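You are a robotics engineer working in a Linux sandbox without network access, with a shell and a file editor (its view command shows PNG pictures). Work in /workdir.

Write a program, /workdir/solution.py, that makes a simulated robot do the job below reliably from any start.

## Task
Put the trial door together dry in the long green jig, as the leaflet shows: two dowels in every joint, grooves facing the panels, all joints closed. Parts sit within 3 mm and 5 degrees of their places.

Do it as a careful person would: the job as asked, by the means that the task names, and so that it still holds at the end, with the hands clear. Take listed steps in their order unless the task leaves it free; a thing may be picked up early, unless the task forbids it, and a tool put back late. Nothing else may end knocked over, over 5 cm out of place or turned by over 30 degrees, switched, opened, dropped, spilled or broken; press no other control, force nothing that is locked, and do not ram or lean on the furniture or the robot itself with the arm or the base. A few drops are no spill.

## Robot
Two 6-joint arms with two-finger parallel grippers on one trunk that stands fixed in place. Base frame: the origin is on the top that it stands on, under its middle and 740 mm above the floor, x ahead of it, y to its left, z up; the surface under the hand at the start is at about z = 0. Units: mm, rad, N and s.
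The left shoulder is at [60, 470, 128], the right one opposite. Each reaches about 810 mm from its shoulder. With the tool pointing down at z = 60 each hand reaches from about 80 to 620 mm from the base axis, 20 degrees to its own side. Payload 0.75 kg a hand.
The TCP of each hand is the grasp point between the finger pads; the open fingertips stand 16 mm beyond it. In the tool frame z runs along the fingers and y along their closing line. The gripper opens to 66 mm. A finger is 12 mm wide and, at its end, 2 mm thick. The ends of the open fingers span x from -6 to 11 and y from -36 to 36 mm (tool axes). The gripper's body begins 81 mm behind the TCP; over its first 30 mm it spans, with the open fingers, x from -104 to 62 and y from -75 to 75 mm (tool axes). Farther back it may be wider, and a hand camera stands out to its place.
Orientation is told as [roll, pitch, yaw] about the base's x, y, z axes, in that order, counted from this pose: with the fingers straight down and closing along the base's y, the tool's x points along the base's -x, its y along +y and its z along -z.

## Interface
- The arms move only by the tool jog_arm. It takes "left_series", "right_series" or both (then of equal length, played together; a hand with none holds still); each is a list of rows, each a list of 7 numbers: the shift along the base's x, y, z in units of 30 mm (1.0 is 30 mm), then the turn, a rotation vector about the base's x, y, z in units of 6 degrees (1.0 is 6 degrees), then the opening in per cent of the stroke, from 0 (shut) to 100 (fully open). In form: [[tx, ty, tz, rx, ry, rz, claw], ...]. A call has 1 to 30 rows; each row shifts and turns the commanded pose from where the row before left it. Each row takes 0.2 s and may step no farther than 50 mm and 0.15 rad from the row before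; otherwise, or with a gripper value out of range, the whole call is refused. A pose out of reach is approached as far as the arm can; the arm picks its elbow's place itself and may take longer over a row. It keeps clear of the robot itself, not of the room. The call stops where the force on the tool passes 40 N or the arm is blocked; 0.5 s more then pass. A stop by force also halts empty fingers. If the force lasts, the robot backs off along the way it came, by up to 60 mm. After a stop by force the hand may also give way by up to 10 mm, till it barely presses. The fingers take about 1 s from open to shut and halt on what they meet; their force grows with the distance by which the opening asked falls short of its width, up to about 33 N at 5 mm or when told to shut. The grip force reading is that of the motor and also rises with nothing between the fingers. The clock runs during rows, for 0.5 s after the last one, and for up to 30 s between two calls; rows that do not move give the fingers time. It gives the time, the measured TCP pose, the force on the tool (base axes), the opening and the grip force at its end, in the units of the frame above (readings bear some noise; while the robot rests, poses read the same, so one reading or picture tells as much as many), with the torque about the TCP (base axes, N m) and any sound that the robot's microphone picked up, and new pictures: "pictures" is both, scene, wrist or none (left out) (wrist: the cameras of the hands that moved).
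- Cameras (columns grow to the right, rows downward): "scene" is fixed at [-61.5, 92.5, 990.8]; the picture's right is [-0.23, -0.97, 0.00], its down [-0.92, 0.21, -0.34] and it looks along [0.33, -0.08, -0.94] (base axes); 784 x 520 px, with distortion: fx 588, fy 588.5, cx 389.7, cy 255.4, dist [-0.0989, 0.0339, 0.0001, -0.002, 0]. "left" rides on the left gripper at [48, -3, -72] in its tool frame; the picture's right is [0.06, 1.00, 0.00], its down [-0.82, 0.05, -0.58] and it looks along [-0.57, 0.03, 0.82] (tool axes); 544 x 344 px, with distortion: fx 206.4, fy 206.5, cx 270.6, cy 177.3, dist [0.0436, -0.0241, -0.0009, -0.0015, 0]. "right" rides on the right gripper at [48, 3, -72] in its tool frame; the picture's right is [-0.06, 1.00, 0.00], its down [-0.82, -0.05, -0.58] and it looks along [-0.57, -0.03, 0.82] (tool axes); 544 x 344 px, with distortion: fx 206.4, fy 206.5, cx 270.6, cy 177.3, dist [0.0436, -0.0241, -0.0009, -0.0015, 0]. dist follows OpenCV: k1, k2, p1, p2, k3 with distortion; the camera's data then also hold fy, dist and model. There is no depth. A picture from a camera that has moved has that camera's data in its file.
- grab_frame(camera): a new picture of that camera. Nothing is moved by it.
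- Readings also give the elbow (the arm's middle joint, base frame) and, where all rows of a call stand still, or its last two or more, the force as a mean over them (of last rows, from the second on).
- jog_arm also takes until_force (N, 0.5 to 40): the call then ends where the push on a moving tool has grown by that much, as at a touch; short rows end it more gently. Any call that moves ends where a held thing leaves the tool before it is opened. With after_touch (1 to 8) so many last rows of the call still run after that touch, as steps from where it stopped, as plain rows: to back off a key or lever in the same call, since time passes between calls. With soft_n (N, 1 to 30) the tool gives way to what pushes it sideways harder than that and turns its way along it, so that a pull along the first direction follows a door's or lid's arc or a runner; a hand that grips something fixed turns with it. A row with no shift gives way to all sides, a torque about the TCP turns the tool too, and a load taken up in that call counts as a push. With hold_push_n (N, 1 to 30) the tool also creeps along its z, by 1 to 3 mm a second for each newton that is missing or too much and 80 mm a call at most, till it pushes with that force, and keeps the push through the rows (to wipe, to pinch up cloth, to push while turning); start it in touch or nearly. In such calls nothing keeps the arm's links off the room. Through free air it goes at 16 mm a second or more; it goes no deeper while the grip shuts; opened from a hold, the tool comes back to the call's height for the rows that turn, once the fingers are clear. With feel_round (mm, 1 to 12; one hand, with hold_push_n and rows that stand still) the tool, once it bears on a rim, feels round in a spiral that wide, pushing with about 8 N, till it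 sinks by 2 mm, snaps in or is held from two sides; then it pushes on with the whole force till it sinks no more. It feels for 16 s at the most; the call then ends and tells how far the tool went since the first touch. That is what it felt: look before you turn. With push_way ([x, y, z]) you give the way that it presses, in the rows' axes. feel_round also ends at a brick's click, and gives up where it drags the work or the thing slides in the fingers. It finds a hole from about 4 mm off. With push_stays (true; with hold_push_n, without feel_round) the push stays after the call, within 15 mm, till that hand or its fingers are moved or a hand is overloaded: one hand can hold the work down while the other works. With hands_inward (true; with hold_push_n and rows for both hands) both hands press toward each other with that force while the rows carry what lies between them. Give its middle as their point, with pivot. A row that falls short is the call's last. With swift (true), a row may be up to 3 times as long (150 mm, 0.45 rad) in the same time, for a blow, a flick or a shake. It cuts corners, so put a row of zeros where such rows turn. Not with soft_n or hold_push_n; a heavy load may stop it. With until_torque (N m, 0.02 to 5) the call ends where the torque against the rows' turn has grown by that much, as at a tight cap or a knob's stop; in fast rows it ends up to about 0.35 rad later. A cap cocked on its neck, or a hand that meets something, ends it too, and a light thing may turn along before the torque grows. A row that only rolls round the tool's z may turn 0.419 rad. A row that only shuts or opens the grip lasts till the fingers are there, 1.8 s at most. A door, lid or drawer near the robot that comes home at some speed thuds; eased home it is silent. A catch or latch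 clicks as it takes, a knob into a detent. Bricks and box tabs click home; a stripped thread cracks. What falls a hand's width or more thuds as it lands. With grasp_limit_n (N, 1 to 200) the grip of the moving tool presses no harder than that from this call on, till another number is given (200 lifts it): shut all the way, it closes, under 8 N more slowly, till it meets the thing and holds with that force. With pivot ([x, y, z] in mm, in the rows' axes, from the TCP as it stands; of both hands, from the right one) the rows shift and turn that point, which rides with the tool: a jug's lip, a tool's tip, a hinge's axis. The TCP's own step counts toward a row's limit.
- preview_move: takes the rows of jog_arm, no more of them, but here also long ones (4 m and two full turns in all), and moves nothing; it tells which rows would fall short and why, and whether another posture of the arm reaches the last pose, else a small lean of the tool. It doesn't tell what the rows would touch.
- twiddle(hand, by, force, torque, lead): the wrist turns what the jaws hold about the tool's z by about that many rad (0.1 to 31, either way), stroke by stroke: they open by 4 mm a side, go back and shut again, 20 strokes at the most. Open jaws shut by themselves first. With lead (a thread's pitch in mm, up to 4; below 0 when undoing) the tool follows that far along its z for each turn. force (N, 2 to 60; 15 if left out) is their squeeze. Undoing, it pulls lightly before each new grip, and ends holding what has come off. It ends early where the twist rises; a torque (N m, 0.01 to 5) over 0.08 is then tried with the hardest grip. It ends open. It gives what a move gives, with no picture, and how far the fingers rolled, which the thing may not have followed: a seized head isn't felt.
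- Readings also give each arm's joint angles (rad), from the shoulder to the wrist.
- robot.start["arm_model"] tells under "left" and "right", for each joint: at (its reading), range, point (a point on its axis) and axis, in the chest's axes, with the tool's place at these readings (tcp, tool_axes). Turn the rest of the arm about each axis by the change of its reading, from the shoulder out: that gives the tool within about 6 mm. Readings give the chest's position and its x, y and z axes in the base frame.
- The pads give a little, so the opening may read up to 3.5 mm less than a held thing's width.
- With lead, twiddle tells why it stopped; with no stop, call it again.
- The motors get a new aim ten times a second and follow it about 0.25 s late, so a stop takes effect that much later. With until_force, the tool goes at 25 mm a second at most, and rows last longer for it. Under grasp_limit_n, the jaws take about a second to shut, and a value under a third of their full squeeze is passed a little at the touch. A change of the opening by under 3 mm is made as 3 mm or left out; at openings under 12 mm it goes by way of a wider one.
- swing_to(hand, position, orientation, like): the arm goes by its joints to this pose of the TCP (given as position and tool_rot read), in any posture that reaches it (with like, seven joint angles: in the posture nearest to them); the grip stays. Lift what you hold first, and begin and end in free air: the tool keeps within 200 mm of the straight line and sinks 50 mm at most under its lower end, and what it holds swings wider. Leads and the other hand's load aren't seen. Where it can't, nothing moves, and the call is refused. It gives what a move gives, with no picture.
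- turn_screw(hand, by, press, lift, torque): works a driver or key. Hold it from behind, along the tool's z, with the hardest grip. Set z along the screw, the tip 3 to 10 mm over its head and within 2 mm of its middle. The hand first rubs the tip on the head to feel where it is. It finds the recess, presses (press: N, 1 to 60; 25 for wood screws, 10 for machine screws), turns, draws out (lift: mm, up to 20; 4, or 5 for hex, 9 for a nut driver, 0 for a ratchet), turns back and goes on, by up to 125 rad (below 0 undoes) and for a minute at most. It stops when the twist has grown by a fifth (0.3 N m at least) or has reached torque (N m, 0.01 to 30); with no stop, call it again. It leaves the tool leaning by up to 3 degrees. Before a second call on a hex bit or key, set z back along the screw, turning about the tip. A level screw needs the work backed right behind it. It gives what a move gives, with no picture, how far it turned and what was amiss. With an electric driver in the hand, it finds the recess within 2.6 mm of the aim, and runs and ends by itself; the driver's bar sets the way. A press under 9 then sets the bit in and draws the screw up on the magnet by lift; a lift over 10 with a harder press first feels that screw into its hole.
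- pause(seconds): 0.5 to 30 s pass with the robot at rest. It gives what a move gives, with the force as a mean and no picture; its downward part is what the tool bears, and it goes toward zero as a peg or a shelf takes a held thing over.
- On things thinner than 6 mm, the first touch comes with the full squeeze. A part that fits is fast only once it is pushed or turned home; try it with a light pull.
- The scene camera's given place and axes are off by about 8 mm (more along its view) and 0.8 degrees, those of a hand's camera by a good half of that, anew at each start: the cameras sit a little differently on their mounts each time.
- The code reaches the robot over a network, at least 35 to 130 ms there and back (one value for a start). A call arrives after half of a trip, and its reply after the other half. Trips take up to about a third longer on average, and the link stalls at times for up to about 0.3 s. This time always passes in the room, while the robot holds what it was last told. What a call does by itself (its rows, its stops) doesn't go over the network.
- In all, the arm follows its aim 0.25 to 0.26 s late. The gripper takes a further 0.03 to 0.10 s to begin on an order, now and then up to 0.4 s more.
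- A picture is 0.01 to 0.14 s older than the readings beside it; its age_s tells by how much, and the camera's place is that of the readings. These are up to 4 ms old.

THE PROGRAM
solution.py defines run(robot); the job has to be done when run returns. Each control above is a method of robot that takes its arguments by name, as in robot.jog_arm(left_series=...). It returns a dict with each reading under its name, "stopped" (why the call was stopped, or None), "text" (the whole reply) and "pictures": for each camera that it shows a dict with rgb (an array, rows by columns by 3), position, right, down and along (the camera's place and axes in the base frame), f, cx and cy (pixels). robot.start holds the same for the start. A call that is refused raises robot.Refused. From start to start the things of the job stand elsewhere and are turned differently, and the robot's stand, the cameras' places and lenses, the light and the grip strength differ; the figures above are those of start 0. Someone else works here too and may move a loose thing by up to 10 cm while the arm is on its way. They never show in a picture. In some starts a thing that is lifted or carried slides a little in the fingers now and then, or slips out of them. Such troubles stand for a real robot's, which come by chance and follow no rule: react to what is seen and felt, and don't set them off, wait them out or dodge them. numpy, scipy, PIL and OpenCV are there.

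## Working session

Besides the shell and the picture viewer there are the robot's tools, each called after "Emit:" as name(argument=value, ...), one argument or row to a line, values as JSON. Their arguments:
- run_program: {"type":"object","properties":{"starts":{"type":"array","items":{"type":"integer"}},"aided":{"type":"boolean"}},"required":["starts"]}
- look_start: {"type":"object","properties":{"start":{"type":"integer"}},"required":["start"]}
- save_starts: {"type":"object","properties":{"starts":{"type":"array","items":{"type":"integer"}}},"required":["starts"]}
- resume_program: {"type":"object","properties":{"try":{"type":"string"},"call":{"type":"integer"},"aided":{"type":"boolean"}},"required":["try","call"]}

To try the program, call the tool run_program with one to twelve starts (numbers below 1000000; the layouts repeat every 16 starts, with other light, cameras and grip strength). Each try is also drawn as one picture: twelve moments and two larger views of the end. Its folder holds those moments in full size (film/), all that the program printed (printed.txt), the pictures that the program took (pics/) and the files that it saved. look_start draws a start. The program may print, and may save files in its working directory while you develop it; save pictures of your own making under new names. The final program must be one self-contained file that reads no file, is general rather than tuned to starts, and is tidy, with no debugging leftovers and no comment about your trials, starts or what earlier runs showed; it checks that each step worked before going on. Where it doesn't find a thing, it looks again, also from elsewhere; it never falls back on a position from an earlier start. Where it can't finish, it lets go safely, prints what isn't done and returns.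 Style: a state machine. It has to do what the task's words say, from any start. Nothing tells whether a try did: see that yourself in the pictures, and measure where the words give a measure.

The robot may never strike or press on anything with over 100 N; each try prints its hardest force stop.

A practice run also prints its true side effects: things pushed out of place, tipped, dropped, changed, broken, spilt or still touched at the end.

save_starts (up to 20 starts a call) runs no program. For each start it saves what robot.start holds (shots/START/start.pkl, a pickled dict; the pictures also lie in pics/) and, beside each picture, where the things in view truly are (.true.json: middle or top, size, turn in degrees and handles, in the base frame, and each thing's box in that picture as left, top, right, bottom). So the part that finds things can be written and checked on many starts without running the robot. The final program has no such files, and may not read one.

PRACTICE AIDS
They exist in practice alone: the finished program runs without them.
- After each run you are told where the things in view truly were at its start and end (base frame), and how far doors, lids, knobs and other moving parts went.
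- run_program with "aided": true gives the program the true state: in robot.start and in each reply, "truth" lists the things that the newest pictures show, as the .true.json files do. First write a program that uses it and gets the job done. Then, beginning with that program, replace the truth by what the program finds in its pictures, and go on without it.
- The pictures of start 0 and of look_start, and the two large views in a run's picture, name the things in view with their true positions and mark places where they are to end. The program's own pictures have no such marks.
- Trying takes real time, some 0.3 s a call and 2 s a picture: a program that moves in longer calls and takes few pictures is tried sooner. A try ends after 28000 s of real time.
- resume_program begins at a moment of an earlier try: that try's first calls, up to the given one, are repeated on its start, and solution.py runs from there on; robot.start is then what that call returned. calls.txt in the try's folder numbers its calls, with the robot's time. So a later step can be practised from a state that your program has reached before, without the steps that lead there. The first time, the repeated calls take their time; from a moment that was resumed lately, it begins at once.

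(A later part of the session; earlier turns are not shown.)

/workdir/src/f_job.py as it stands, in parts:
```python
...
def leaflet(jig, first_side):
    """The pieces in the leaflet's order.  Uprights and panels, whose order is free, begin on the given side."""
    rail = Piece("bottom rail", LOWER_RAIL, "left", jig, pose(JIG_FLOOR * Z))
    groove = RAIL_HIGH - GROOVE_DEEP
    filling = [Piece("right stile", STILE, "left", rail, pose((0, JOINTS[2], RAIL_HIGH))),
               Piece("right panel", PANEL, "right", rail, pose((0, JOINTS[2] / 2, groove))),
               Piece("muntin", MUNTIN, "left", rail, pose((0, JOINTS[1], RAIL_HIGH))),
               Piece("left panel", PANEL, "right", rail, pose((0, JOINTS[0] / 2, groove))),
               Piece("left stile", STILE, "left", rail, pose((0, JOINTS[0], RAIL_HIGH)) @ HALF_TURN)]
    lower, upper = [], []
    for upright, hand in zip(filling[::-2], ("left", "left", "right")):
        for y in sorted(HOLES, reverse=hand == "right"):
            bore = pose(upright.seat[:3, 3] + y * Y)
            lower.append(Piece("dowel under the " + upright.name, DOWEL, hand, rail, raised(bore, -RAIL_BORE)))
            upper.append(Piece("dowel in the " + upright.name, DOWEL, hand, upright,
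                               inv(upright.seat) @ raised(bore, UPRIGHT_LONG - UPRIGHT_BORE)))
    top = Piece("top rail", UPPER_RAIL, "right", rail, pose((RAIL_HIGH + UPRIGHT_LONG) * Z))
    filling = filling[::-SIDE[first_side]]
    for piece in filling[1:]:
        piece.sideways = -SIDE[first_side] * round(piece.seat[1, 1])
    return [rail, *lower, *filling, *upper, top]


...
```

```bash
cd /workdir && dev/lr 035_start27 1228 1335 170 | grep -v "CHECKPOINT $"
```

```text
[1228] wider 42.0 25 0.88
[1228] wider 118.0 -25 0.8
[1228] wider 42.0 5 0.74
[1228] look [0.84 0.66 0.76 0. 0. 0. 0. 0. 0. 0.87 0.98 0.88 0.8 0.74 0.82 0. 0.85 0.7 0.62 0. ]
[1228] look load 0.83
[1228] tops [array([0.83, 0.25, 0.1 ]), array([ 2.07, -1. , 0.14]), array([ 1.14, 0.34, -0.06])]
[1228] held [ 0.02 -0.14 1.29 -0.48 -0.02 0.06]
[1228] ## poise top rail t=2480
[1229] nudge [ 0.43 -0.51 0. -0.14 0.46 -0.08]
[1230] nudge [-0.37 -0.6 -0.25 -0.05 0.65 -0.04]
[1232] look [0.82 0.67 0.81 0. 0. 0. 0. 0. 0. 0.87 0.73 0.82 0.88 0.79 0.92 0. 0.9 0.68 0. 0. ]
[1232] look load 0.86
[1232] tops [array([ 0.95, -0. , 0.1 ]), array([ 2.21, -1.18, 0.13]), array([ 1.46, 0.32, -0.06])]
[1232] align [-0.08 -0.9 -0.16 -0.03 0.65 -0.05]
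[1233] nudge [-0.22 -0.9 -0.28 -0.05 0.67 -0.09]
[1234] nudge [ 1.06 0.88 -0.57 0.17 0.6 -0.15]
[1235] nudge [ 0.79 1.15 1.83 0.2 0.67 -0.14]
[1236] nudge [-0.29 -0.06 -0.25 -0.15 0.85 -0.16]
[1238] wider 118.0 -5 0.9
[1238] look [0.85 0.68 0.88 0. 0. 0. 0. 0. 0. 0.85 0.69 0.83 0.9 0.83 0.87 0. 0.88 0.83 0.7 0. ]
[1238] look load 0.83
[1238] tops [array([ 1.07, -0.04, 0.12]), array([ 2.28, -1.27, 0.13]), array([ 1.39, 0.29, -0.05])]
[1238] align [ 0.03 0.1 0. -0.09 0.83 -0.17]
[1238] ## lower top rail t=2493
[1239] lower [ 0.38 -0.48 13.04 -0.2 0.96 -0.22] [-4.83 -8.61 -2.3 ]
[1240] lower 0 [ 0.62 -0.1 12.82 -0.1 1.01 -0.21] [-3.06 -6.92 4.93]
[1240] ## push top rail t=2498
[1241] pushed [-3.37 -2.28 10.84 -0.16 0.08 0.14] [-3.33 -2.21] [-2.09 -3.23 -0.1 ]
[1244] wider 42.0 5 0.79
[1244] wider 42.0 5 0.44
[1244] wider 42.0 5 0.94
[1244] look [0.73 0.69 0.78 0. 0. 0. 0. 0. 0. 0.79 0.94 0.44 0.71 0.94 0.39 0. 0. 0. 0. 0. ]
[1244] wider 346.0 25 0.75
[1244] look load 0.75
[1244] tops [array([-3. , -0.24, 0.19]), array([ 2.45, -1.33, 0.14]), array([-0.79, 0.32, -0.06])]
[1244] seen [-4.01 6.13 11.01 0.09 0.52 0.1 ]
[1245] nudge [-3.15 1.5 -0.02 0.09 0.49 0.31]
[1246] nudge [-1.34 1.47 -0.07 0.4 0.33 0.37]
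[1247] nudge [-0.52 1.96 -0.07 0.4 0.04 0.14]
[1248] nudge [-1.04 1.87 -0.07 0.4 0.2 0.17]
[1249] nudge [-1.06 1.86 -0.07 0.38 0.21 0.17]
[1250] nudge [-1.06 1.86 -0.07 0.38 0.21 0.17]
[1251] nudge [-1.06 1.86 -0.07 0.38 0.21 0.17]
[1252] nudge [-1.17 1.87 -0.07 0.37 0.19 0.24]
[1252] ## release top rail t=2518
[1254] ## check top rail t=2521
[1256] wider 42.0 5 0.81
[1256] wider 118.0 -25 0.95
[1256] look [0.81 0.64 0.92 0. 0. 0. 0. 0. 0. 0.81 0.72 0.62 0.95 0.83 0.05 0. 0. 0.75 0. 0. ]
[1256] look door 0.93
[1256] RESULT top rail [ 0.93 -0.41 10.64 0.5 -1.6 0.04] 0.93 0.2
[1256] ## press top rail t=2521
[1257] watch left 180 45 72 12
[1260] look [0.82 0.83 0. 0. 0. 0. 0. 0. 0. 0.71 0. 0. 0. 0.55 0. 0. 0. 0. 0.91 0.5 ]
[1260] look door 0.81
[1268] press right 7.7 -152.0 10 [-0.36 0.94 9.66] [ 0.41 1.01 11.93]
[1271] press right 7.7 -152.0 14 [-0.23 1.63 9.46] [ 0.47 0.38 17.37]
[1274] press right 7.7 -152.0 18 [-0.03 1.75 8.89] [ 0.56 0.67 18.75]
[1277] press right 7.7 -152.0 21 [-0.53 -0.21 8.36] [-4.89 -6.06 15.83]
[1280] press right 7.7 -152.0 24 [-1.69 -0.22 8.25] [-2.58 -2.85 20.98]
[1284] left at [-1.03 0.38 8.87]
[1287] watch right 180 45 72 12
[1290] wider 42.0 5 0.66
[1290] wider 118.0 5 0.91
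[1290] look [0.58 0.82 0. 0. 0. 0. 0. 0. 0. 0.66 0.91 0. 0. 0. 0.94 0.5 0. 0. 0. 0. ]
[1290] look door 0.93
[1297] press left 3.0 152.0 10 [ 3.21 -2.06 9.63] [-0.83 1.04 9.16]
[1300] press left 3.0 152.0 14 [ 4.89 -1.44 8.09] [-0.58 2.23 13.89]
[1303] press left 3.0 152.0 18 [ 4.26 -1.58 7.29] [ 0.5 0.38 22.76]
[1306] press left 3.0 152.0 21 [ 3.79 -1.83 7. ] [ 1.06 0.98 23.99]
[1309] press left 3.0 152.0 24 [ 2.32 -1.12 6.45] [-4.85 4.64 18.38]
[1312] press left 3.0 152.0 27 [ 1.49 -1.12 6.17] [ 0.9 0.27 27.84]
[1315] press left 3.0 152.0 30 [ 2.07 -0.61 3.49] [ 1.33 -0.18 26.72]
[1319] left at [ 2.12 -1.21 4.36]
[1322] watch left 180 45 72 12
[1325] wider 42.0 5 0.55
[1325] look [0.71 0.82 0. 0. 0. 0. 0. 0. 0. 0.55 0. 0. 0. 0.59 0. 0. 0. 0. 0. 0. ]
[1325] wider 346.0 -25 0.9
[1325] look door 0.9
[1331] press right 6.1 -152.0 10 [8.29 0.08 9.35] [ 2.07 1.12 18.75]
[1334] press right 6.1 -152.0 14 [6.79 0.02 8.83] [-0.72 -1.51 15.68]
```

```bash
cd /workdir && cat dev/dbg.py dev/sh.py; ls runs/035_start27; sed -n 1,5p runs/035_start27/calls.txt
```

```text
import sys,pickle,glob,time
exec(''.join(open(f).read() for f in sorted(glob.glob('/workdir/src/[a-z]_*.py'))))
np.set_printoptions(precision=2,suppress=True,linewidth=200)
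def toolof(d,h): return pose(d[h+'_position'],Rotation.from_euler('xyz',d[h+'_tool_rot']).as_matrix()@TOOL_DOWN)
def picof(d,c):
    return Picture(c,d['pictures'][c],d)
def worldof(d):
    return World(picof(d,'scene').told,{h:inv(toolof(d,h))@picof(d,h).told for h in SIDE},{h:read_posture(d,h) for h in SIDE})
def sheet(ims,c,name='/workdir/pics/a.png'):
    H=max(i.shape[0] for i in ims);W=max(i.shape[1] for i in ims)
    ims=[cv2.copyMakeBorder(i,0,H-i.shape[0],0,W-i.shape[1],0) for i in ims]
    while len(ims)%c: ims.append(ims[0]*0)
    cv2.imwrite(name,np.vstack([np.hstack(ims[i:i+c]) for i in range(0,len(ims),c)])[:,:,::-1])
def overlay(w,p,sc=2,bodies=None):
    im=p.rgb.copy(); im[~p.free]=im[~p.free]//2+np.uint8([0,0,60])
    im=cv2.resize(im,None,fx=sc,fy=sc,interpolation=cv2.INTER_CUBIC)
    for b in bodies or w.bodies:
        P=w.outline(p,b)[0]; q=np.round((p.pixels(apply(w.view(p,b)[0],P))+.5)*sc-.5).astype(int); [cv2.circle(im,(int(a),int(b)),int(sc//3),(255,0,255),-1) for a,b in q]
    return im
def loadrec(run):
    R=pickle.load(open(f'/workdir/runs/{run}/rec.pkl','rb')); out=[]; last=None
    for n,k,r in R:
        if 'time_s' in r: last=r
        d=dict(last); d.update(call=n,args=k,text=r['text'],pictures={c:dict(p,rgb=cv2.imdecode(p['rgb'],1)) for c,p in r['pictures'].items()}); out.append(d)
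    return out
def extra(t): return [l for l in t.split('\n') if not l.startswith(('left_','right_','chest','time_s')) and 'joints allow' not in l]
import io,zlib
def fmt(T): return '%s %s'%(np.round(T[:3,3],1),np.round(Rotation.from_matrix(T[:3,:3]).as_euler('xyz',degrees=True),2))
def fd(d): return np.round(np.r_[d[:3],d[3:]/DEG],2)
def unpack(run,name):
    return pickle.loads(b''.join(open(f,'rb').read() for f in sorted(glob.glob(f'/workdir/runs/{run}/{name}.*'))))
class Run:
    """A recorded try: r[call] is the reply, r.pic(call) the picture, r.state(call) the last checkpoint up to that call."""
    def __init__(s,name):
        s.R=unpack(name,'rec'); s.base,s.ck=unpack(name,'ck')
    def __getitem__(s,n):
        i=n-s.base; c,k,r=s.R[i]; last=next(x[2] for x in s.R[i::-1] if 'time_s' in x[2])
        return dict(last,call=c,args=k,text=r['text'],pictures={c:dict(p,rgb=cv2.imdecode(p['rgb'],1)) for c,p in r['pictures'].items()})
    def pics(s,a=0,b=10**6): return [i+s.base for i,x in enumerate(s.R) if x[0]=='grab_frame' and a<=i+s.base<=b]
    def pic(s,n,w=None):
        d=s[n]; p=picof(d,list(d['pictures'])[0]); return w.mask(p) if w else p
    def state(s,n):
        class U(pickle.Unpickler):
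            def persistent_load(s,k): return None if k=='ROBOT' else globals().get(k,Job)
        return U(io.BytesIO(zlib.decompress(s.ck[max([k for k in s.ck if k<=n] or [min(s.ck)])]))).load()
def crop(im,c,half,sc=1):
    c=(np.array(c)*sc).astype(int); h=(np.array(half)*sc).astype(int)
    im=cv2.copyMakeBorder(im,h[1],h[1],h[0],h[0],0); c=np.clip(c,0,np.array(im.shape[1::-1])-2*h)
    return im[c[1]:c[1]+2*h[1],c[0]:c[0]+2*h[0]]
def label(im,t):
    im=np.ascontiguousarray(im); cv2.putText(im,str(t),(3,14),0,.5,(0,255,255),1); return im
"""sh.py run cols scale call... : overlays of the world as it stood after each picture (call suffixed r = raw)"""
exec(open('/workdir/dev/dbg.py').read()); exec(open('/workdir/dev/x0.py').read())
r=Run(sys.argv[1]); ims=[]; sc=float(sys.argv[3])
for a in sys.argv[4:]:
    a,*c=a.split(':'); n=int(a.rstrip('r')); p=r.pic(n)
    if a.endswith('r'): im=cv2.resize(p.rgb,None,fx=sc,fy=sc,interpolation=cv2.INTER_CUBIC)
    else:
        s=r.state(n); w=getattr(s,'w',None) or s.world; w.mask(p); im=overlay(w,p,sc)
    if c: c=list(map(int,c[0].split(','))); im=crop(im,c[:2],c[2:],sc)
    ims.append(label(im,n))
sheet(ims,int(sys.argv[2]))
calls.txt
ck.00
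film
film.png
log.txt
pics
printed.txt
rec.00
rec.01
solution.py
1 1.2 s jog_arm
2 2.7 s swing_to
3 3.7 s jog_arm
4 6.2 s swing_to
5 6.2 s grab_frame
```

```bash
cd /workdir && python3 dev/sh.py 035_start27 3 1.2 1243 1244 1255 1256 1324 1325 1329r 1330r 1332r 1333r 1347r 1348r
```

```text
Traceback (most recent call last):
  File "/workdir/dev/sh.py", line 5, in <module>
    a,*c=a.split(':'); n=int(a.rstrip('r')); p=r.pic(n)
                                               ~~~~~^^^
  File "<string>", line 41, in pic
  File "<string>", line 37, in __getitem__
IndexError: list index out of range
```

View /workdir/pics/a.png

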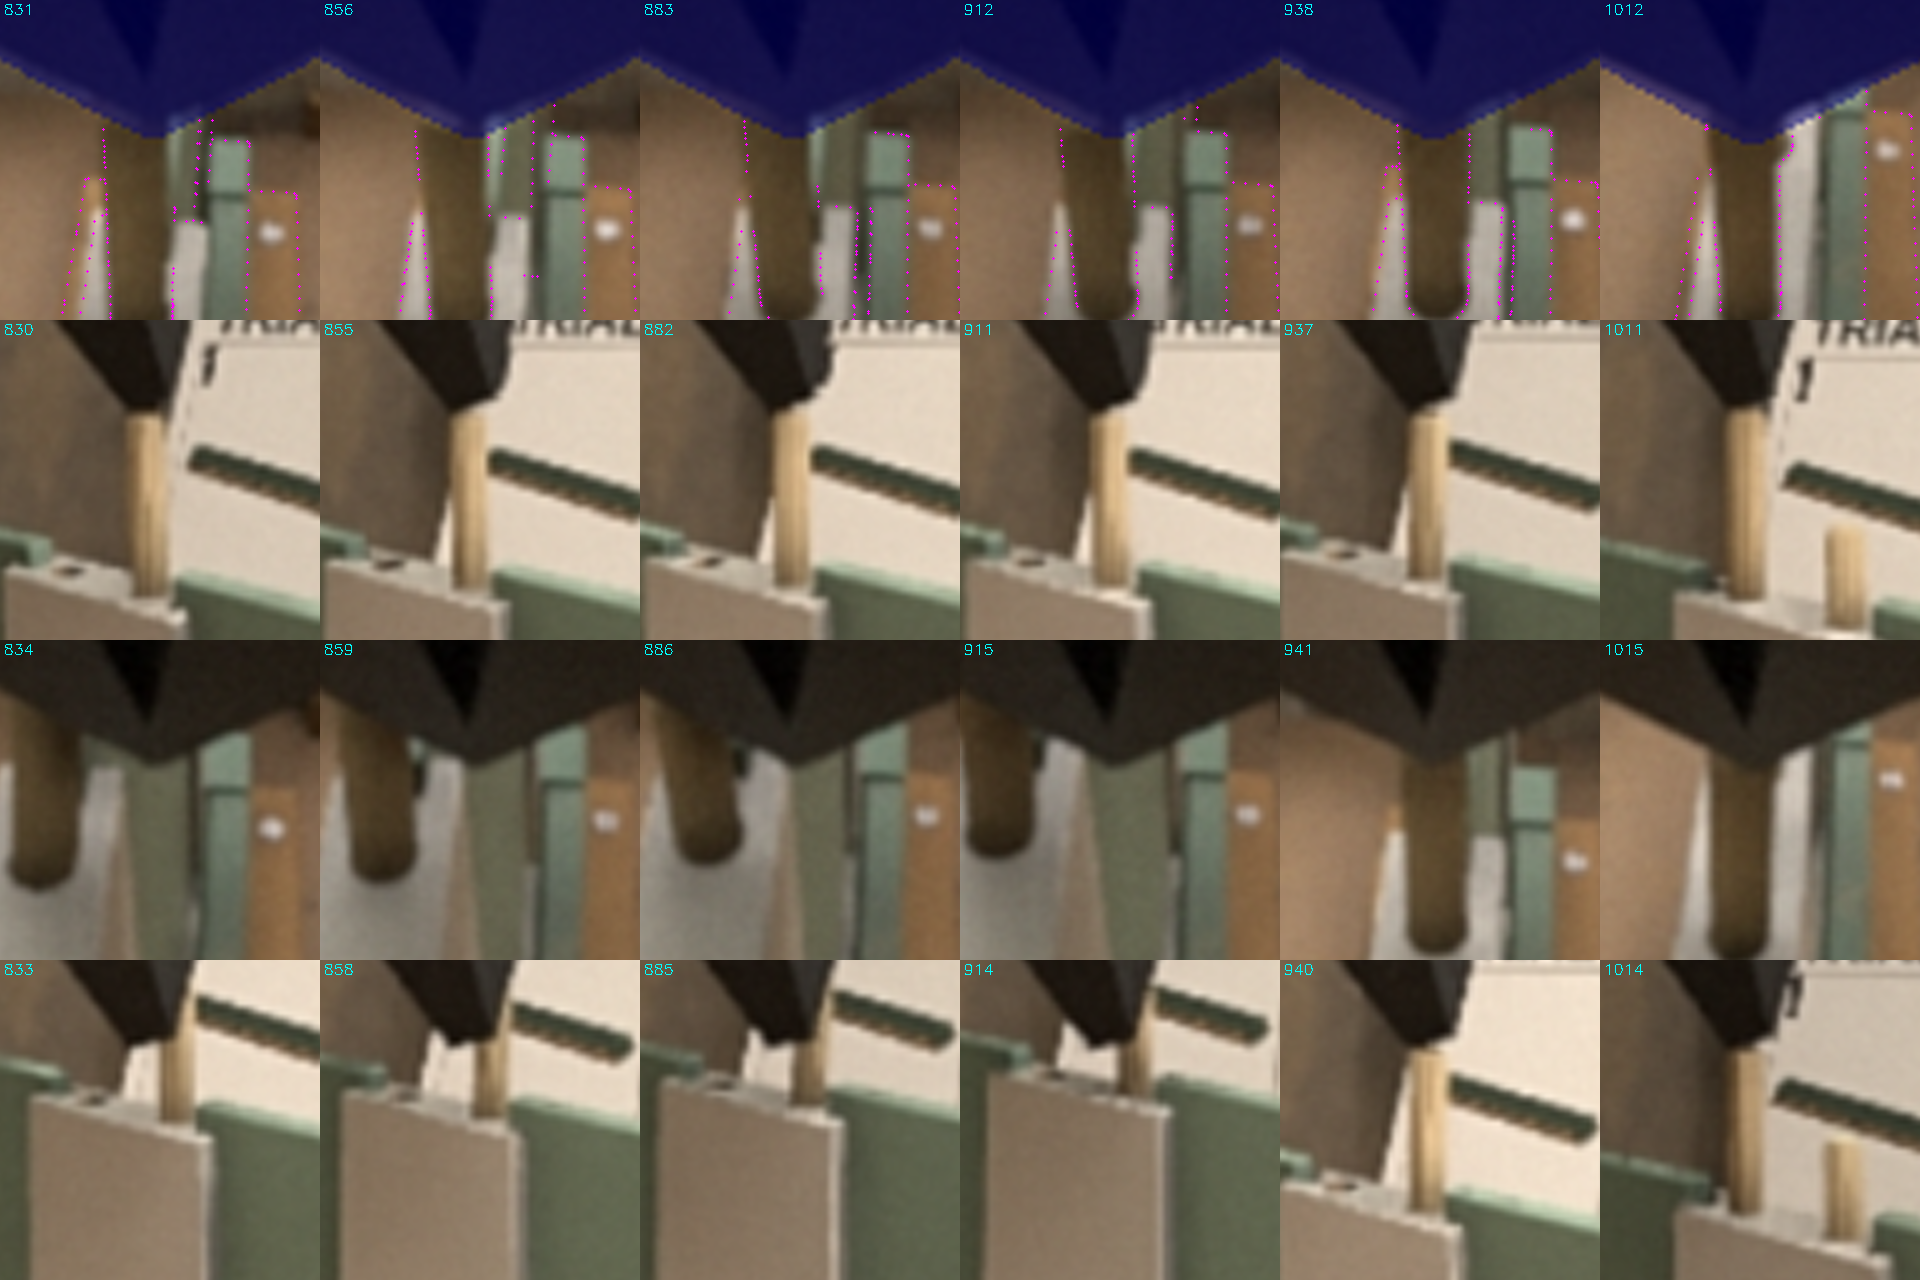

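```bash
cd /workdir && python3 dev/sh.py 035_start27 3 1.2 1243 1244 1255 1256 1324 1325 1329r 1330r 1332r 1333r 1344r 1345r
```

```text
(no output)
```

View /workdir/pics/a.png

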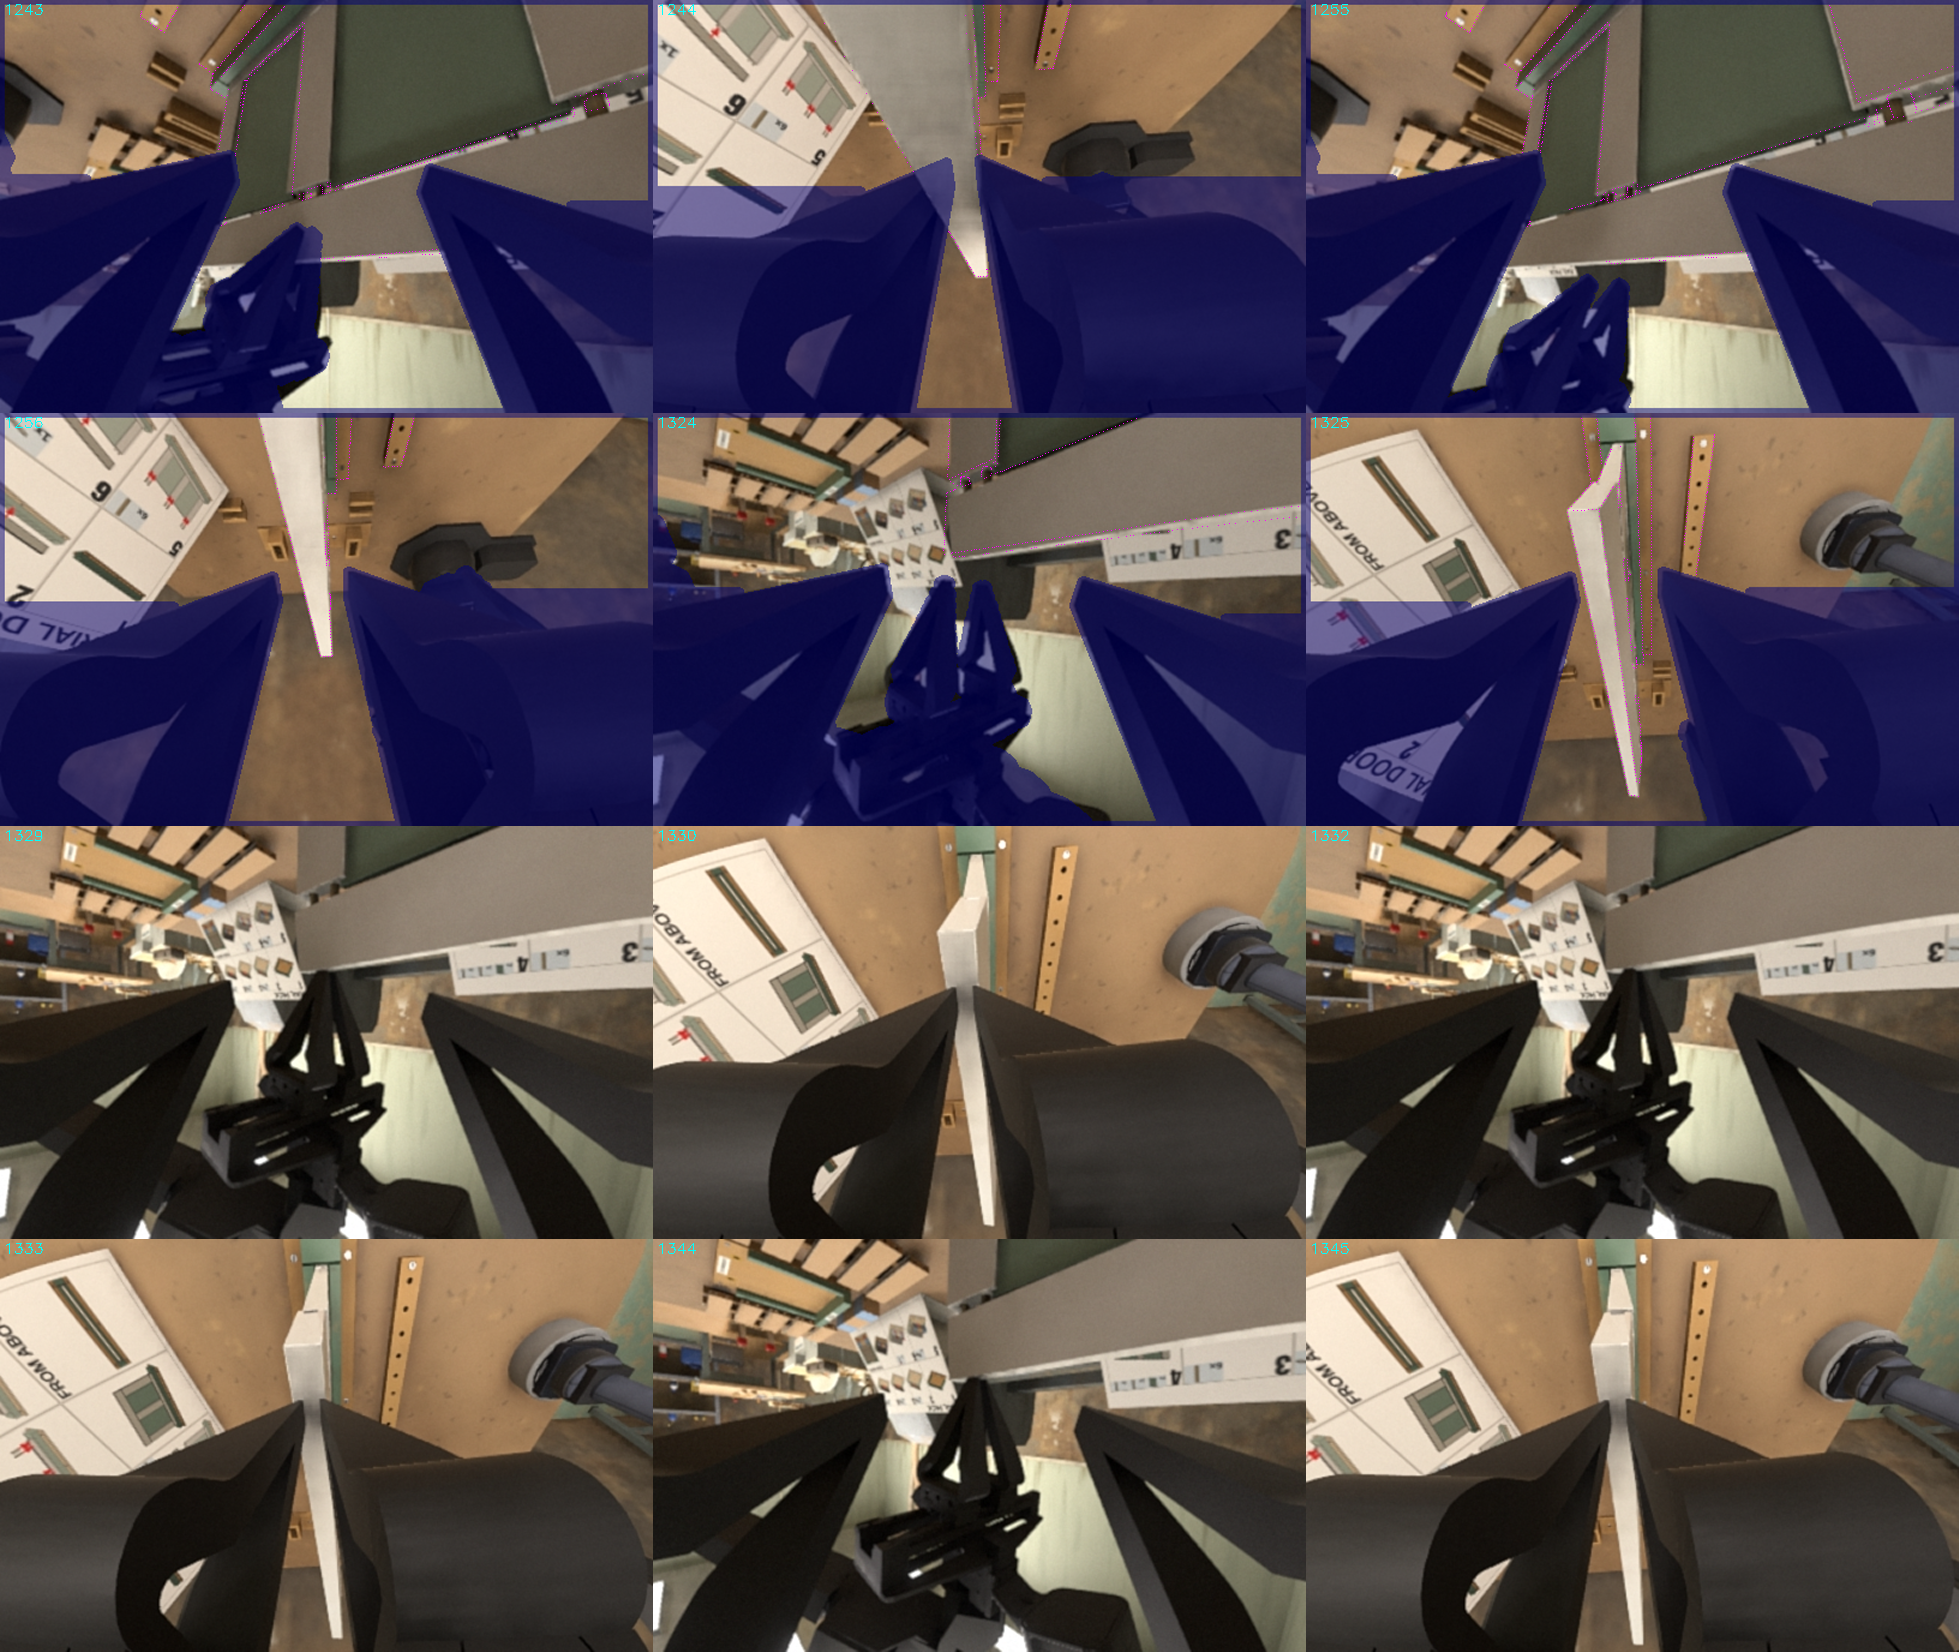

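```bash
cd /workdir && for r in runs/033_start*; do echo $r $(grep -m1 " jig " $r/log.txt | cut -c1-40); awk '/CHECKPOINT (lower) dowel in|CHECKPOINT (lower) (left|right) stile|CHECKPOINT lower muntin/{p=1} /CHECKPOINT choose/{p=0} p&&/RESULT/{print}' $r/log.txt | sed -E 's/\[([0-9]+)\] +RESULT //; s/\[ *[-0-9.]+ +[-0-9.]+ +([-0-9.]+).*/\1/; s/dowel in the/d/; s/ stile//' | tr '\n' '|'; echo; done
```

```text
runs/033_start16 [32] jig [323.1 1.1 1.5] [-0.07 -0.3
right 15.71|right 0.07|muntin 12.9|muntin 0.79|
runs/033_start17 [32] jig [321.9 47.6 -2.5] [-0.17 -0.0
left 7.95|left 0.09|muntin 16.34|muntin -0.26|
runs/033_start19 [59] jig [314.6 1.2 0.3] [-0.25 0.1
right 14.73|right 0.05|muntin 16.44|muntin 0.11|
runs/033_start20 [32] jig [323.8 -6. 0.6] [-0.27 -0.1
right 14.64|right 0.15|muntin 15.72|muntin 0.25|
runs/033_start21 [32] jig [320.5 54.2 -1.8] [0.12 0.26
left 6.99|left 0.12|
runs/033_start22 [32] jig [317.6 49. 1.1] [-0.13 0.0
left 6.91|left -0.03|muntin 14.54|muntin 0.1|right 15.63|right 0.02|d left 0.|d left 0.|d muntin 0.|d muntin 15.72|d muntin 0.|d right 0.04|d right 0.04|
runs/033_start23 [32] jig [319.4 97.8 0.8] [-0.22 -0.1

runs/033_start24 [32] jig [324.4 49.7 -0.6] [-0.1 0.3
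left 7.44|left 0.05|muntin 17.48|muntin 0.1|
runs/033_start26 [31] jig [315.2 -0.8 -0.8] [-0.09 -0.1
right 15.73|right 0.39|muntin 16.69|muntin 0.3|
runs/033_start27 [32] jig [317.6 50.9 -0.9] [-0.18 -0.
left 13.43|left 0.11|muntin 15.48|muntin 0.11|right 14.22|right 0.2|d left 0.|d left 0.|d muntin 13.96|d muntin 0.|d muntin 0.04|d right 0.04|d right 16.55|d right 16.55|d right 0.06|
runs/033_start28 [32] jig [323.3 49.9 0.8] [-0.01 -0.2
left 8.54|left -0.07|
runs/033_start30 [32] jig [324.6 52.9 1.6] [-0.13 -0.2
left 6.89|left 0.01|muntin 14.79|muntin -0.|
```

```bash
cd /workdir && awk '/CHECKPOINT lower dowel in the left/{p=1} /CHECKPOINT choose/{p=0} p' runs/033_start27/log.txt | cut -c1-140 | head -40; awk '/CHECKPOINT lower left stile/{p=1} /CHECKPOINT choose/{p=0} p' runs/033_start21/log.txt | cut -c1-140 | head -20
```

```text
[737] CHECKPOINT lower dowel in the left stile t=1602
[738]   lower [-0.13 -1.11 18.01  0.38  0.32  0.03] [-2.27  2.05  0.21]
[739]   lower 0 [ 0.46 -1.72 14.7   0.79  0.64  0.03] [0.38 0.23 2.89]
[739] CHECKPOINT push dowel in the left stile t=1608
[741] CHECKPOINT release dowel in the left stile t=1610
[743]     lead left [ 0.  1. -1.  0.  1. -1.] [-0.    0.13 -0.2   0.01  0.12  0.09]
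[745]     wider 42.0 5 0.89
[745]   look [0.77 0.81 0.   0.89 0.96]
[745]   look door 0.48
[745] CHECKPOINT 
[745]   stands [ 0.05 -0.05  9.33  0.08  0.15  0.  ] [ 0.02 -0.08 -0.46  0.28  0.25 -0.48]
[745] CHECKPOINT press dowel in the left stile t=1614
[747]     lead left [-1. -1.  1.  1. -1.  1.] [-0.03  0.35 -0.33 -0.06  0.18 -0.18]
[748]     lead left [ 0.  1.  0. -1.  0. -1.] [-0.04  0.02 -0.03  0.13  0.03 -0.04]
[750]   press left 3.0 0.0 10 [ 1.31 -1.52  1.1 ] [-1.9   1.8   0.09]
[751]   press left 3.0 0.0 14 [ 0.26 -0.6   0.69] [-2.14  0.95 16.05]
[753]   left at [-0.86 -0.14  1.13]
[755]     lead left [ 0.  1. -1.  0.  1.  0.] [-0.02 -0.09  0.01  0.06  0.14 -0.12]
[755] CHECKPOINT check dowel in the left stile t=1639
[755]   RESULT dowel in the left stile [ 0.08 -0.03  0.    0.08  0.15  0.  ] 1
[781] CHECKPOINT lower dowel in the left stile t=1694
[782]   lower [ 0.19 -0.58 17.7   0.76  0.26 -0.11] [-1.8   1.98  0.23]
[783]   lower 0 [ 0.93 -1.58 13.42  1.18  0.73 -0.12] [-2.01  2.15  0.07]
[783] CHECKPOINT push dowel in the left stile t=1699
[785] CHECKPOINT release dowel in the left stile t=1702
[787]     lead left [ 0.  1. -1.  0.  1. -1.] [-0.    0.14 -0.37 -0.04  0.23 -0.1 ]
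[789]   look [0.67 0.78 0.   0.69]
[789]   look door 0.44
[789] CHECKPOINT 
[789]   stands [ 0.03  0.02  7.17 -0.01 -0.04  0.  ] [-0.01 -0.02 -0.14 -0.18  0.22 -0.17]
[789] CHECKPOINT press dowel in the left stile t=1705
[791]     lead left [-1. -1.  1.  1. -1.  1.] [-0.06  0.   -0.09  0.21  0.08 -0.12]
[793]   press left 3.0 0.0 10 [ 0.14 -0.62  0.8 ] [-3.47  2.48  0.36]
[794]   press left 3.0 0.0 14 [-0.12 -0.21  0.26] [-2.62  1.9  12.96]
[796]   left at [-0.17  0.19  0.91]
[798]     lead left [ 0.  1. -1.  0.  1.  0.] [ 0.01  0.03  0.02 -0.06  0.   -0.01]
[798] CHECKPOINT check dowel in the left stile t=1729
[798]   RESULT dowel in the left stile [-0.01  0.01  0.   -0.01 -0.04  0.  ] 1
[309] CHECKPOINT lower left stile t=761
[310]   lower [-0.13  1.03 17.83  0.31  0.3   0.16] [-0.82  1.49  3.03]
[311]   lower 0 [-0.23  0.88 17.    0.33  0.41  0.16] [0.04 0.87 5.54]
[311] CHECKPOINT push left stile t=766
[312]   pushed [-0.36 -0.9  14.5  -0.26 -0.36 -0.15] [-1.39 -0.17] [ 5.84 -5.49  8.6 ]
[313]   pushed [-0.71  1.32 10.81  0.14  0.15  0.13] [-0.29  0.93] [-1.79  0.89  9.38]
[314]   pushed [-0.22 -0.81  9.37 -0.18 -0.27 -0.18] [-0.99 -0.31] [ 2.33 -2.62 11.09]
[315]   pushed [-0.42 -0.02  5.16  0.03  0.11 -0.03] [-0.12 -0.09] [-0.17 -1.25  9.35]
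[318]   look [0.88 0.82 0.92 0.   0.  ]
[318]   look load 0.93
[318] CHECKPOINT 
[318]   seen [-0.34  0.17  6.83  0.08  0.06 -0.  ]
[318] CHECKPOINT release left stile t=792
[320]     lead left [ 0.  1. -1.  0.  1.  1.] [-0.01  0.06  0.    0.06 -0.13 -0.16]
[320] CHECKPOINT check left stile t=796
[322]   look [0.83 0.81 0.89 0.   0.2 ]
[322]   look door 0.95
[322] CHECKPOINT 
[322]   RESULT left stile [-0.18 -0.28  6.99  0.11 -0.03 -0.11] 0.95
[322] CHECKPOINT press left stile t=796
```

```bash
cd /workdir && cp -r src /tmp/src_s11a && cat dev/ed.py dev/t_plan.py && grep -c "CHECKPOINT search" runs/0{28,29,33}_start*/log.txt | grep -v ":0"; grep -h TROUBLE runs/033_start*/log.txt | sed 's/\[[0-9]*\] //' | sort | uniq -c | sort -rn
```

```text
def sub(f,a,b):
    f='/workdir/src/'+f; s=open(f).read(); assert s.count(a)==1,(f,a,s.count(a)); open(f,'w').write(s.replace(a,b))
def between(f,a,b,new):
    """replace from the start of a up to the start of b"""
    f='/workdir/src/'+f; s=open(f).read(); assert s.count(a)==1,(f,a,s.count(a)); i=s.index(a); j=s.index(b,i+1) if b else len(s); open(f,'w').write(s[:i]+new+s[j:])
"""t_plan.py x y [first piece]: kinematic dry run of the whole job, with no vision"""
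exec(open('/workdir/dev/dbg.py').read())
LAST={}
def log(*a):
    if a[0].strip() in ('grip','watch'): LAST[a[0].strip()+' '+a[1]]=' '.join(map(str,a[2:]))
    if a[0].strip()=='press' and isinstance(a[1],str): LAST['press']='%s %s'%a[1:3]
def save(*a): pass
peek=save
class Fake:
    Refused=KeyError
    def __init__(s):
        s.T=dict(HOME); s.open={h:66. for h in SIDE}; s.t=0; s.job=None
        d=pickle.load(open('/workdir/shots/0/start.pkl','rb')); s.start=d
    def reply(s):
        r=dict(time_s=s.t,stopped=None,text='')
        for h in SIDE:
            T=s.T[h]; r[h+'_position']=T[:3,3]; r[h+'_tool_rot']=Rotation.from_matrix(T[:3,:3]@TOOL_DOWN).as_euler('xyz')
            r[h+'_joint angles']=np.insert(inverse(h,T),2,0); r[h+'_ft_force']=np.zeros(3); r[h+'_gripper_force']=0
            j=s.job; w=s.open[h]
            if j and j.part and (j.state in('grasp','straighten','clasp') or j.part.bearer==h): w=max(w,j.part.shape.size[0]-1)
            r[h+'_grip_width']=w
        return r
    def jog_arm(s,**k):
        for h in SIDE:
            for row in k.get(h+'_series',[]):
                assert norm(row[:3])*30<50 and norm(row[3:6])*6*DEG<0.15,row
                s.T[h]=pose(s.T[h][:3,3]+np.array(row[:3])*30,rot(np.array(row[3:6])*6*DEG)@s.T[h][:3,:3]); s.open[h]=row[6]*.66; s.t+=.2
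        s.t+=.5
        if 'hold_push_n' in k: s.T[s.job.hand]=raised(s.T[s.job.hand],-s.job.height())
        return s.reply()
    def swing_to(s,hand,position,orientation,like):
        s.T[hand]=pose(position,Rotation.from_euler('xyz',orientation).as_matrix()@TOOL_DOWN); return s.reply()
Arm.lead=lambda s,q,w:np.zeros(6); Job.look=lambda *a,**k:[]; track=lambda *a,**k:1.0
_sw=Rig.sweep
def sweep(s,h,path,point,sway=(0,0),force=0,**k):
    j=s.robot.job
    if force and j.state not in('lower','clasp') and (j.state=='press' or j.piece.shape is not DOWEL): path=s.line(h,[raised(s.world.tool(h),-j.height() if j.state!='press' else apply(j.seat(),j.piece.shape.size[2]*Z)[2]-apply(s.world.tool(h),point)[2])])
    _sw(s,h,path,point,sway)
Rig.sweep=sweep
def build(x,y,first,rail=None):
    f=Fake(); j=Job(f); f.job=j; w=j.world; j.rig.take(f.reply()); [j.rig.relax(h) for h in SIDE]; J=pose((x,y,0)); Q=turn(Z*np.pi/2)
    add=lambda s,p,R=np.eye(4):w.add(s,J@pose(p)@R,UNSURE)
    j.jig=add(JIG,(0,0,0)); j.rack=add(RACK,(-100,0,0)); add(LOWER_RAIL,*(rail or((46,248,6),Q))); add(UPPER_RAIL,(46,-248,6),Q)
    add(STILE,(-55,336,6),HALF_TURN); add(MUNTIN,(20,336,6)); add(STILE,(95,336,6)); add(PANEL,(30,-317,6),Q); add(PANEL,(30,-374,6),Q)
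    for yy,*_ in FULL_RACK.pegs: w.add(DOWEL,pose((0,yy,RACK_FLOOR)),UNSURE,j.rack)
    jig=Piece('jig',JIG,None,None,np.eye(4)); jig.body=j.jig; j.todo=leaflet(jig,first); j.state='choose'
    return f,j
if __name__=='__main__':
  f,j=build(float(sys.argv[1]),float(sys.argv[2]),sys.argv[3]); t0=time.time()
  while j.state:
    st=j.state; j.visits[st]+=1
    try: j.state=getattr(j,st)()
    except Trouble as e: print('TROUBLE',st,j.piece.name,e,LAST); raise
    if st=='check': print('%-28s t=%4.0f cpu=%3.0f'%(j.piece.name,f.t,time.time()-t0),'; '.join(k+' '+v for k,v in LAST.items()),flush=True); LAST.clear()
runs/029_start15/log.txt:1
runs/033_start17/log.txt:7
runs/033_start19/log.txt:1
runs/033_start23/log.txt:7
runs/033_start24/log.txt:7
     38 TROUBLE lower the part does not enter
     30 TROUBLE slide the part cannot be brought into line
     18 TROUBLE slide the panel does not find the groove
     18 TROUBLE poise the part cannot be brought into line
     14 TROUBLE choose there is no way to grip the part
     12 TROUBLE check the part is not home
      8 TROUBLE straighten the fingers did not close on the part
      7 TROUBLE search the part cannot be found
      6 TROUBLE regrip the fingers did not close on the part
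      6 TROUBLE press the fingers found nothing to press on
      6 TROUBLE check the part is not seen in its place
      5 TROUBLE push the part does not enter
      1 TROUBLE take_stock not all parts are seen
      1 TROUBLE reach the part is not where it was
      1 TROUBLE hoist a move was cut short
```

```bash
cd /workdir && grep -B6 -A14 "not where it was" runs/033_start*/log.txt | cut -c11-170 | head -50; grep -B6 -A6 "hoist a move" runs/033_start*/log.txt | cut -c11-200; for s in 17 23 24; do grep -m1 -B12 "CHECKPOINT search" runs/033_start$s/log.txt | cut -c1-130; done
```

```text
tart23/log.txt-[266] CHECKPOINT reach dowel under the right stile t=674
tart23/log.txt-[268]     lead left [-1. -1. -1.  1.  1. -1.] [-0.21  0.12 -0.08  0.03  0.11 -0.41]
tart23/log.txt-[269]     lead right [ 1. -1.  1. -1. -1.  1.] [-0.14 -0.43  0.64 -0.   -0.43 -0.12]
tart23/log.txt-[270]   look [0.89 0.89]
tart23/log.txt-[270]   look part 0.17
tart23/log.txt-[270] CHECKPOINT 
tart23/log.txt:[270] TROUBLE reach the part is not where it was
tart23/log.txt-[270] CHECKPOINT search dowel under the right stile t=689
tart23/log.txt-[271]     lead left [ 1.  1.  1.  1. -1.  1.] [ 0.13 -0.34 -0.01 -0.2   0.07  0.09]
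tart23/log.txt-[273]     lead left [-1.  1. -1. -1.  1. -1.] [ 0.23  0.1  -0.09  0.03  0.12 -0.12]
tart23/log.txt-[275]     lead left [-1. -1.  1.  1.  1.  1.] [ 0.19 -0.01  0.12 -0.03 -0.13  0.32]
tart23/log.txt-[277]     lead right [-1. -1. -1.  1.  1.  1.] [ 0.13 -0.02  0.4  -0.09 -0.13  0.07]
tart23/log.txt-[279]     lead right [-1. -1.  1. -1.  1. -1.] [ 0.06  0.03 -0.42  0.12 -0.01 -0.19]
tart23/log.txt-[281]     lead right [-1. -1.  1.  1. -1. -1.] [-0.29 -0.27  0.08 -0.07 -0.03 -0.12]
tart23/log.txt-[284]     lead left [ 1.  1.  1. -1. -1.  1.] [-0.04 -0.22 -0.22  0.29  0.28  0.05]
tart23/log.txt-[286]     lead left [-1.  1. -1.  1.  1. -1.] [ 0.31 -0.35  0.71 -0.22 -0.32  0.35]
tart23/log.txt-[288]     lead left [-1. -1.  1. -1.  1. -1.] [-0.02 -0.32  0.22  0.13 -0.04 -0.03]
tart23/log.txt-[291]     lead right [ 1.  1. -1. -1.  1.  1.] [-0.08 -0.22  0.35  0.11 -0.07  0.29]
tart23/log.txt-[294]     lead right [-1. -1.  1.  1. -1. -1.] [ 0.06 -0.28  0.17 -0.15  0.11  0.09]
tart23/log.txt-[296] TROUBLE search the part cannot be found
tart23/log.txt-[296] CHECKPOINT search dowel under the right stile t=755
tart19/log.txt-[461] CHECKPOINT grasp muntin t=1087
tart19/log.txt-[462]     lead left [ 1.  1.  1. -1. -1.  1.] [-0.    0.06 -0.16 -0.4   0.29  0.43]
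tart19/log.txt-[463]     lead left [ 0.  0.  0. -1.  0.  1.] [-0.02 -0.02  0.   -0.18 -0.   -0.07]
tart19/log.txt-[464]   width 10.9 28.8
tart19/log.txt-[464] CHECKPOINT hoist muntin t=1093
tart19/log.txt-[465] STOP stopped in row 8 (left hand): the held thing left the tool; the commanded pose is now the measured one
tart19/log.txt:[466] TROUBLE hoist a move was cut short
tart19/log.txt-[466] CHECKPOINT let_go muntin t=1096
tart19/log.txt-[468]     lead left [ 0.  1. -1. -1.  1. -1.] [ 0.02  0.11 -0.2   0.05  0.06  0.  ]
tart19/log.txt-[468] CHECKPOINT search muntin t=1100
tart19/log.txt-[469]     lead left [ 1.  1. -1.  1. -1. -1.] [ 0.05  0.06 -0.2  -0.23  0.4   0.04]
tart19/log.txt-[471]     lead left [-1. -1. -1. -1.  1. -1.] [ 0.06  0.42 -0.03  0.   -0.16  0.19]
tart19/log.txt-[473]     lead left [-1. -1.  1.  0.  1.  1.] [ 0.12 -0.03  0.04 -0.05 -0.25  0.27]
[678] CHECKPOINT 
[678]   seen [-1.16  2.54  2.5   1.26  0.18 -0.25]
[678] CHECKPOINT release right panel t=1405
[680]     lead right [ 0. -1. -1. -1.  1. -1.] [-0.05  0.38  0.5   0.4  -0.06 -0.08]
[680] CHECKPOINT check right panel t=1410
[682]     wider 42.0 5 0.82
[682]   look [0.84 0.75 0.75 0.   0.48 0.82]
[682]   look door 0.82
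[682] CHECKPOINT 
[682]   RESULT right panel [ 0.62 -0.94  1.5   0.44  0.17 -0.26] 0.82
[682] CHECKPOINT choose right panel t=1410
[682] TROUBLE choose there is no way to grip the part
[682] CHECKPOINT search right stile t=1410
[266]     lead right [ 0. -1. -1.  0.  1.  1.] [-0.01  0.    0.17  0.03 -0.17 -0.21]
[266] CHECKPOINT check dowel under the right stile t=674
[266]   RESULT dowel under the right stile [-0. -0.  0.  0.  0.  0.] 1
[266] CHECKPOINT choose dowel under the right stile t=674
[266]   grip right 11 0 0 9.0 75
[266] CHECKPOINT reach dowel under the right stile t=674
[268]     lead left [-1. -1. -1.  1.  1. -1.] [-0.21  0.12 -0.08  0.03  0.11 -0.41]
[269]     lead right [ 1. -1.  1. -1. -1.  1.] [-0.14 -0.43  0.64 -0.   -0.43 -0.12]
[270]   look [0.89 0.89]
[270]   look part 0.17
[270] CHECKPOINT 
[270] TROUBLE reach the part is not where it was
[270] CHECKPOINT search dowel under the right stile t=689
[550]   look load 0.79
[550] CHECKPOINT 
[550]   seen [-0.02  1.17  0.77  0.25  0.14 -0.01]
[550] CHECKPOINT release right panel t=1279
[552]     lead right [ 0.  1. -1.  1.  1.  1.] [-0.03 -0.22  0.27 -0.21 -0.47 -0.18]
[552] CHECKPOINT check right panel t=1284
[554]   look [0.89 0.82 0.69 0.   0.   0.8 ]
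[554]   look door 0.93
[554] CHECKPOINT 
[554]   RESULT right panel [ 0.04  0.37  0.17  0.07 -0.03 -0.  ] 0.93
[554] CHECKPOINT choose right panel t=1284
[554] TROUBLE choose there is no way to grip the part
[554] CHECKPOINT search right stile t=1284
```

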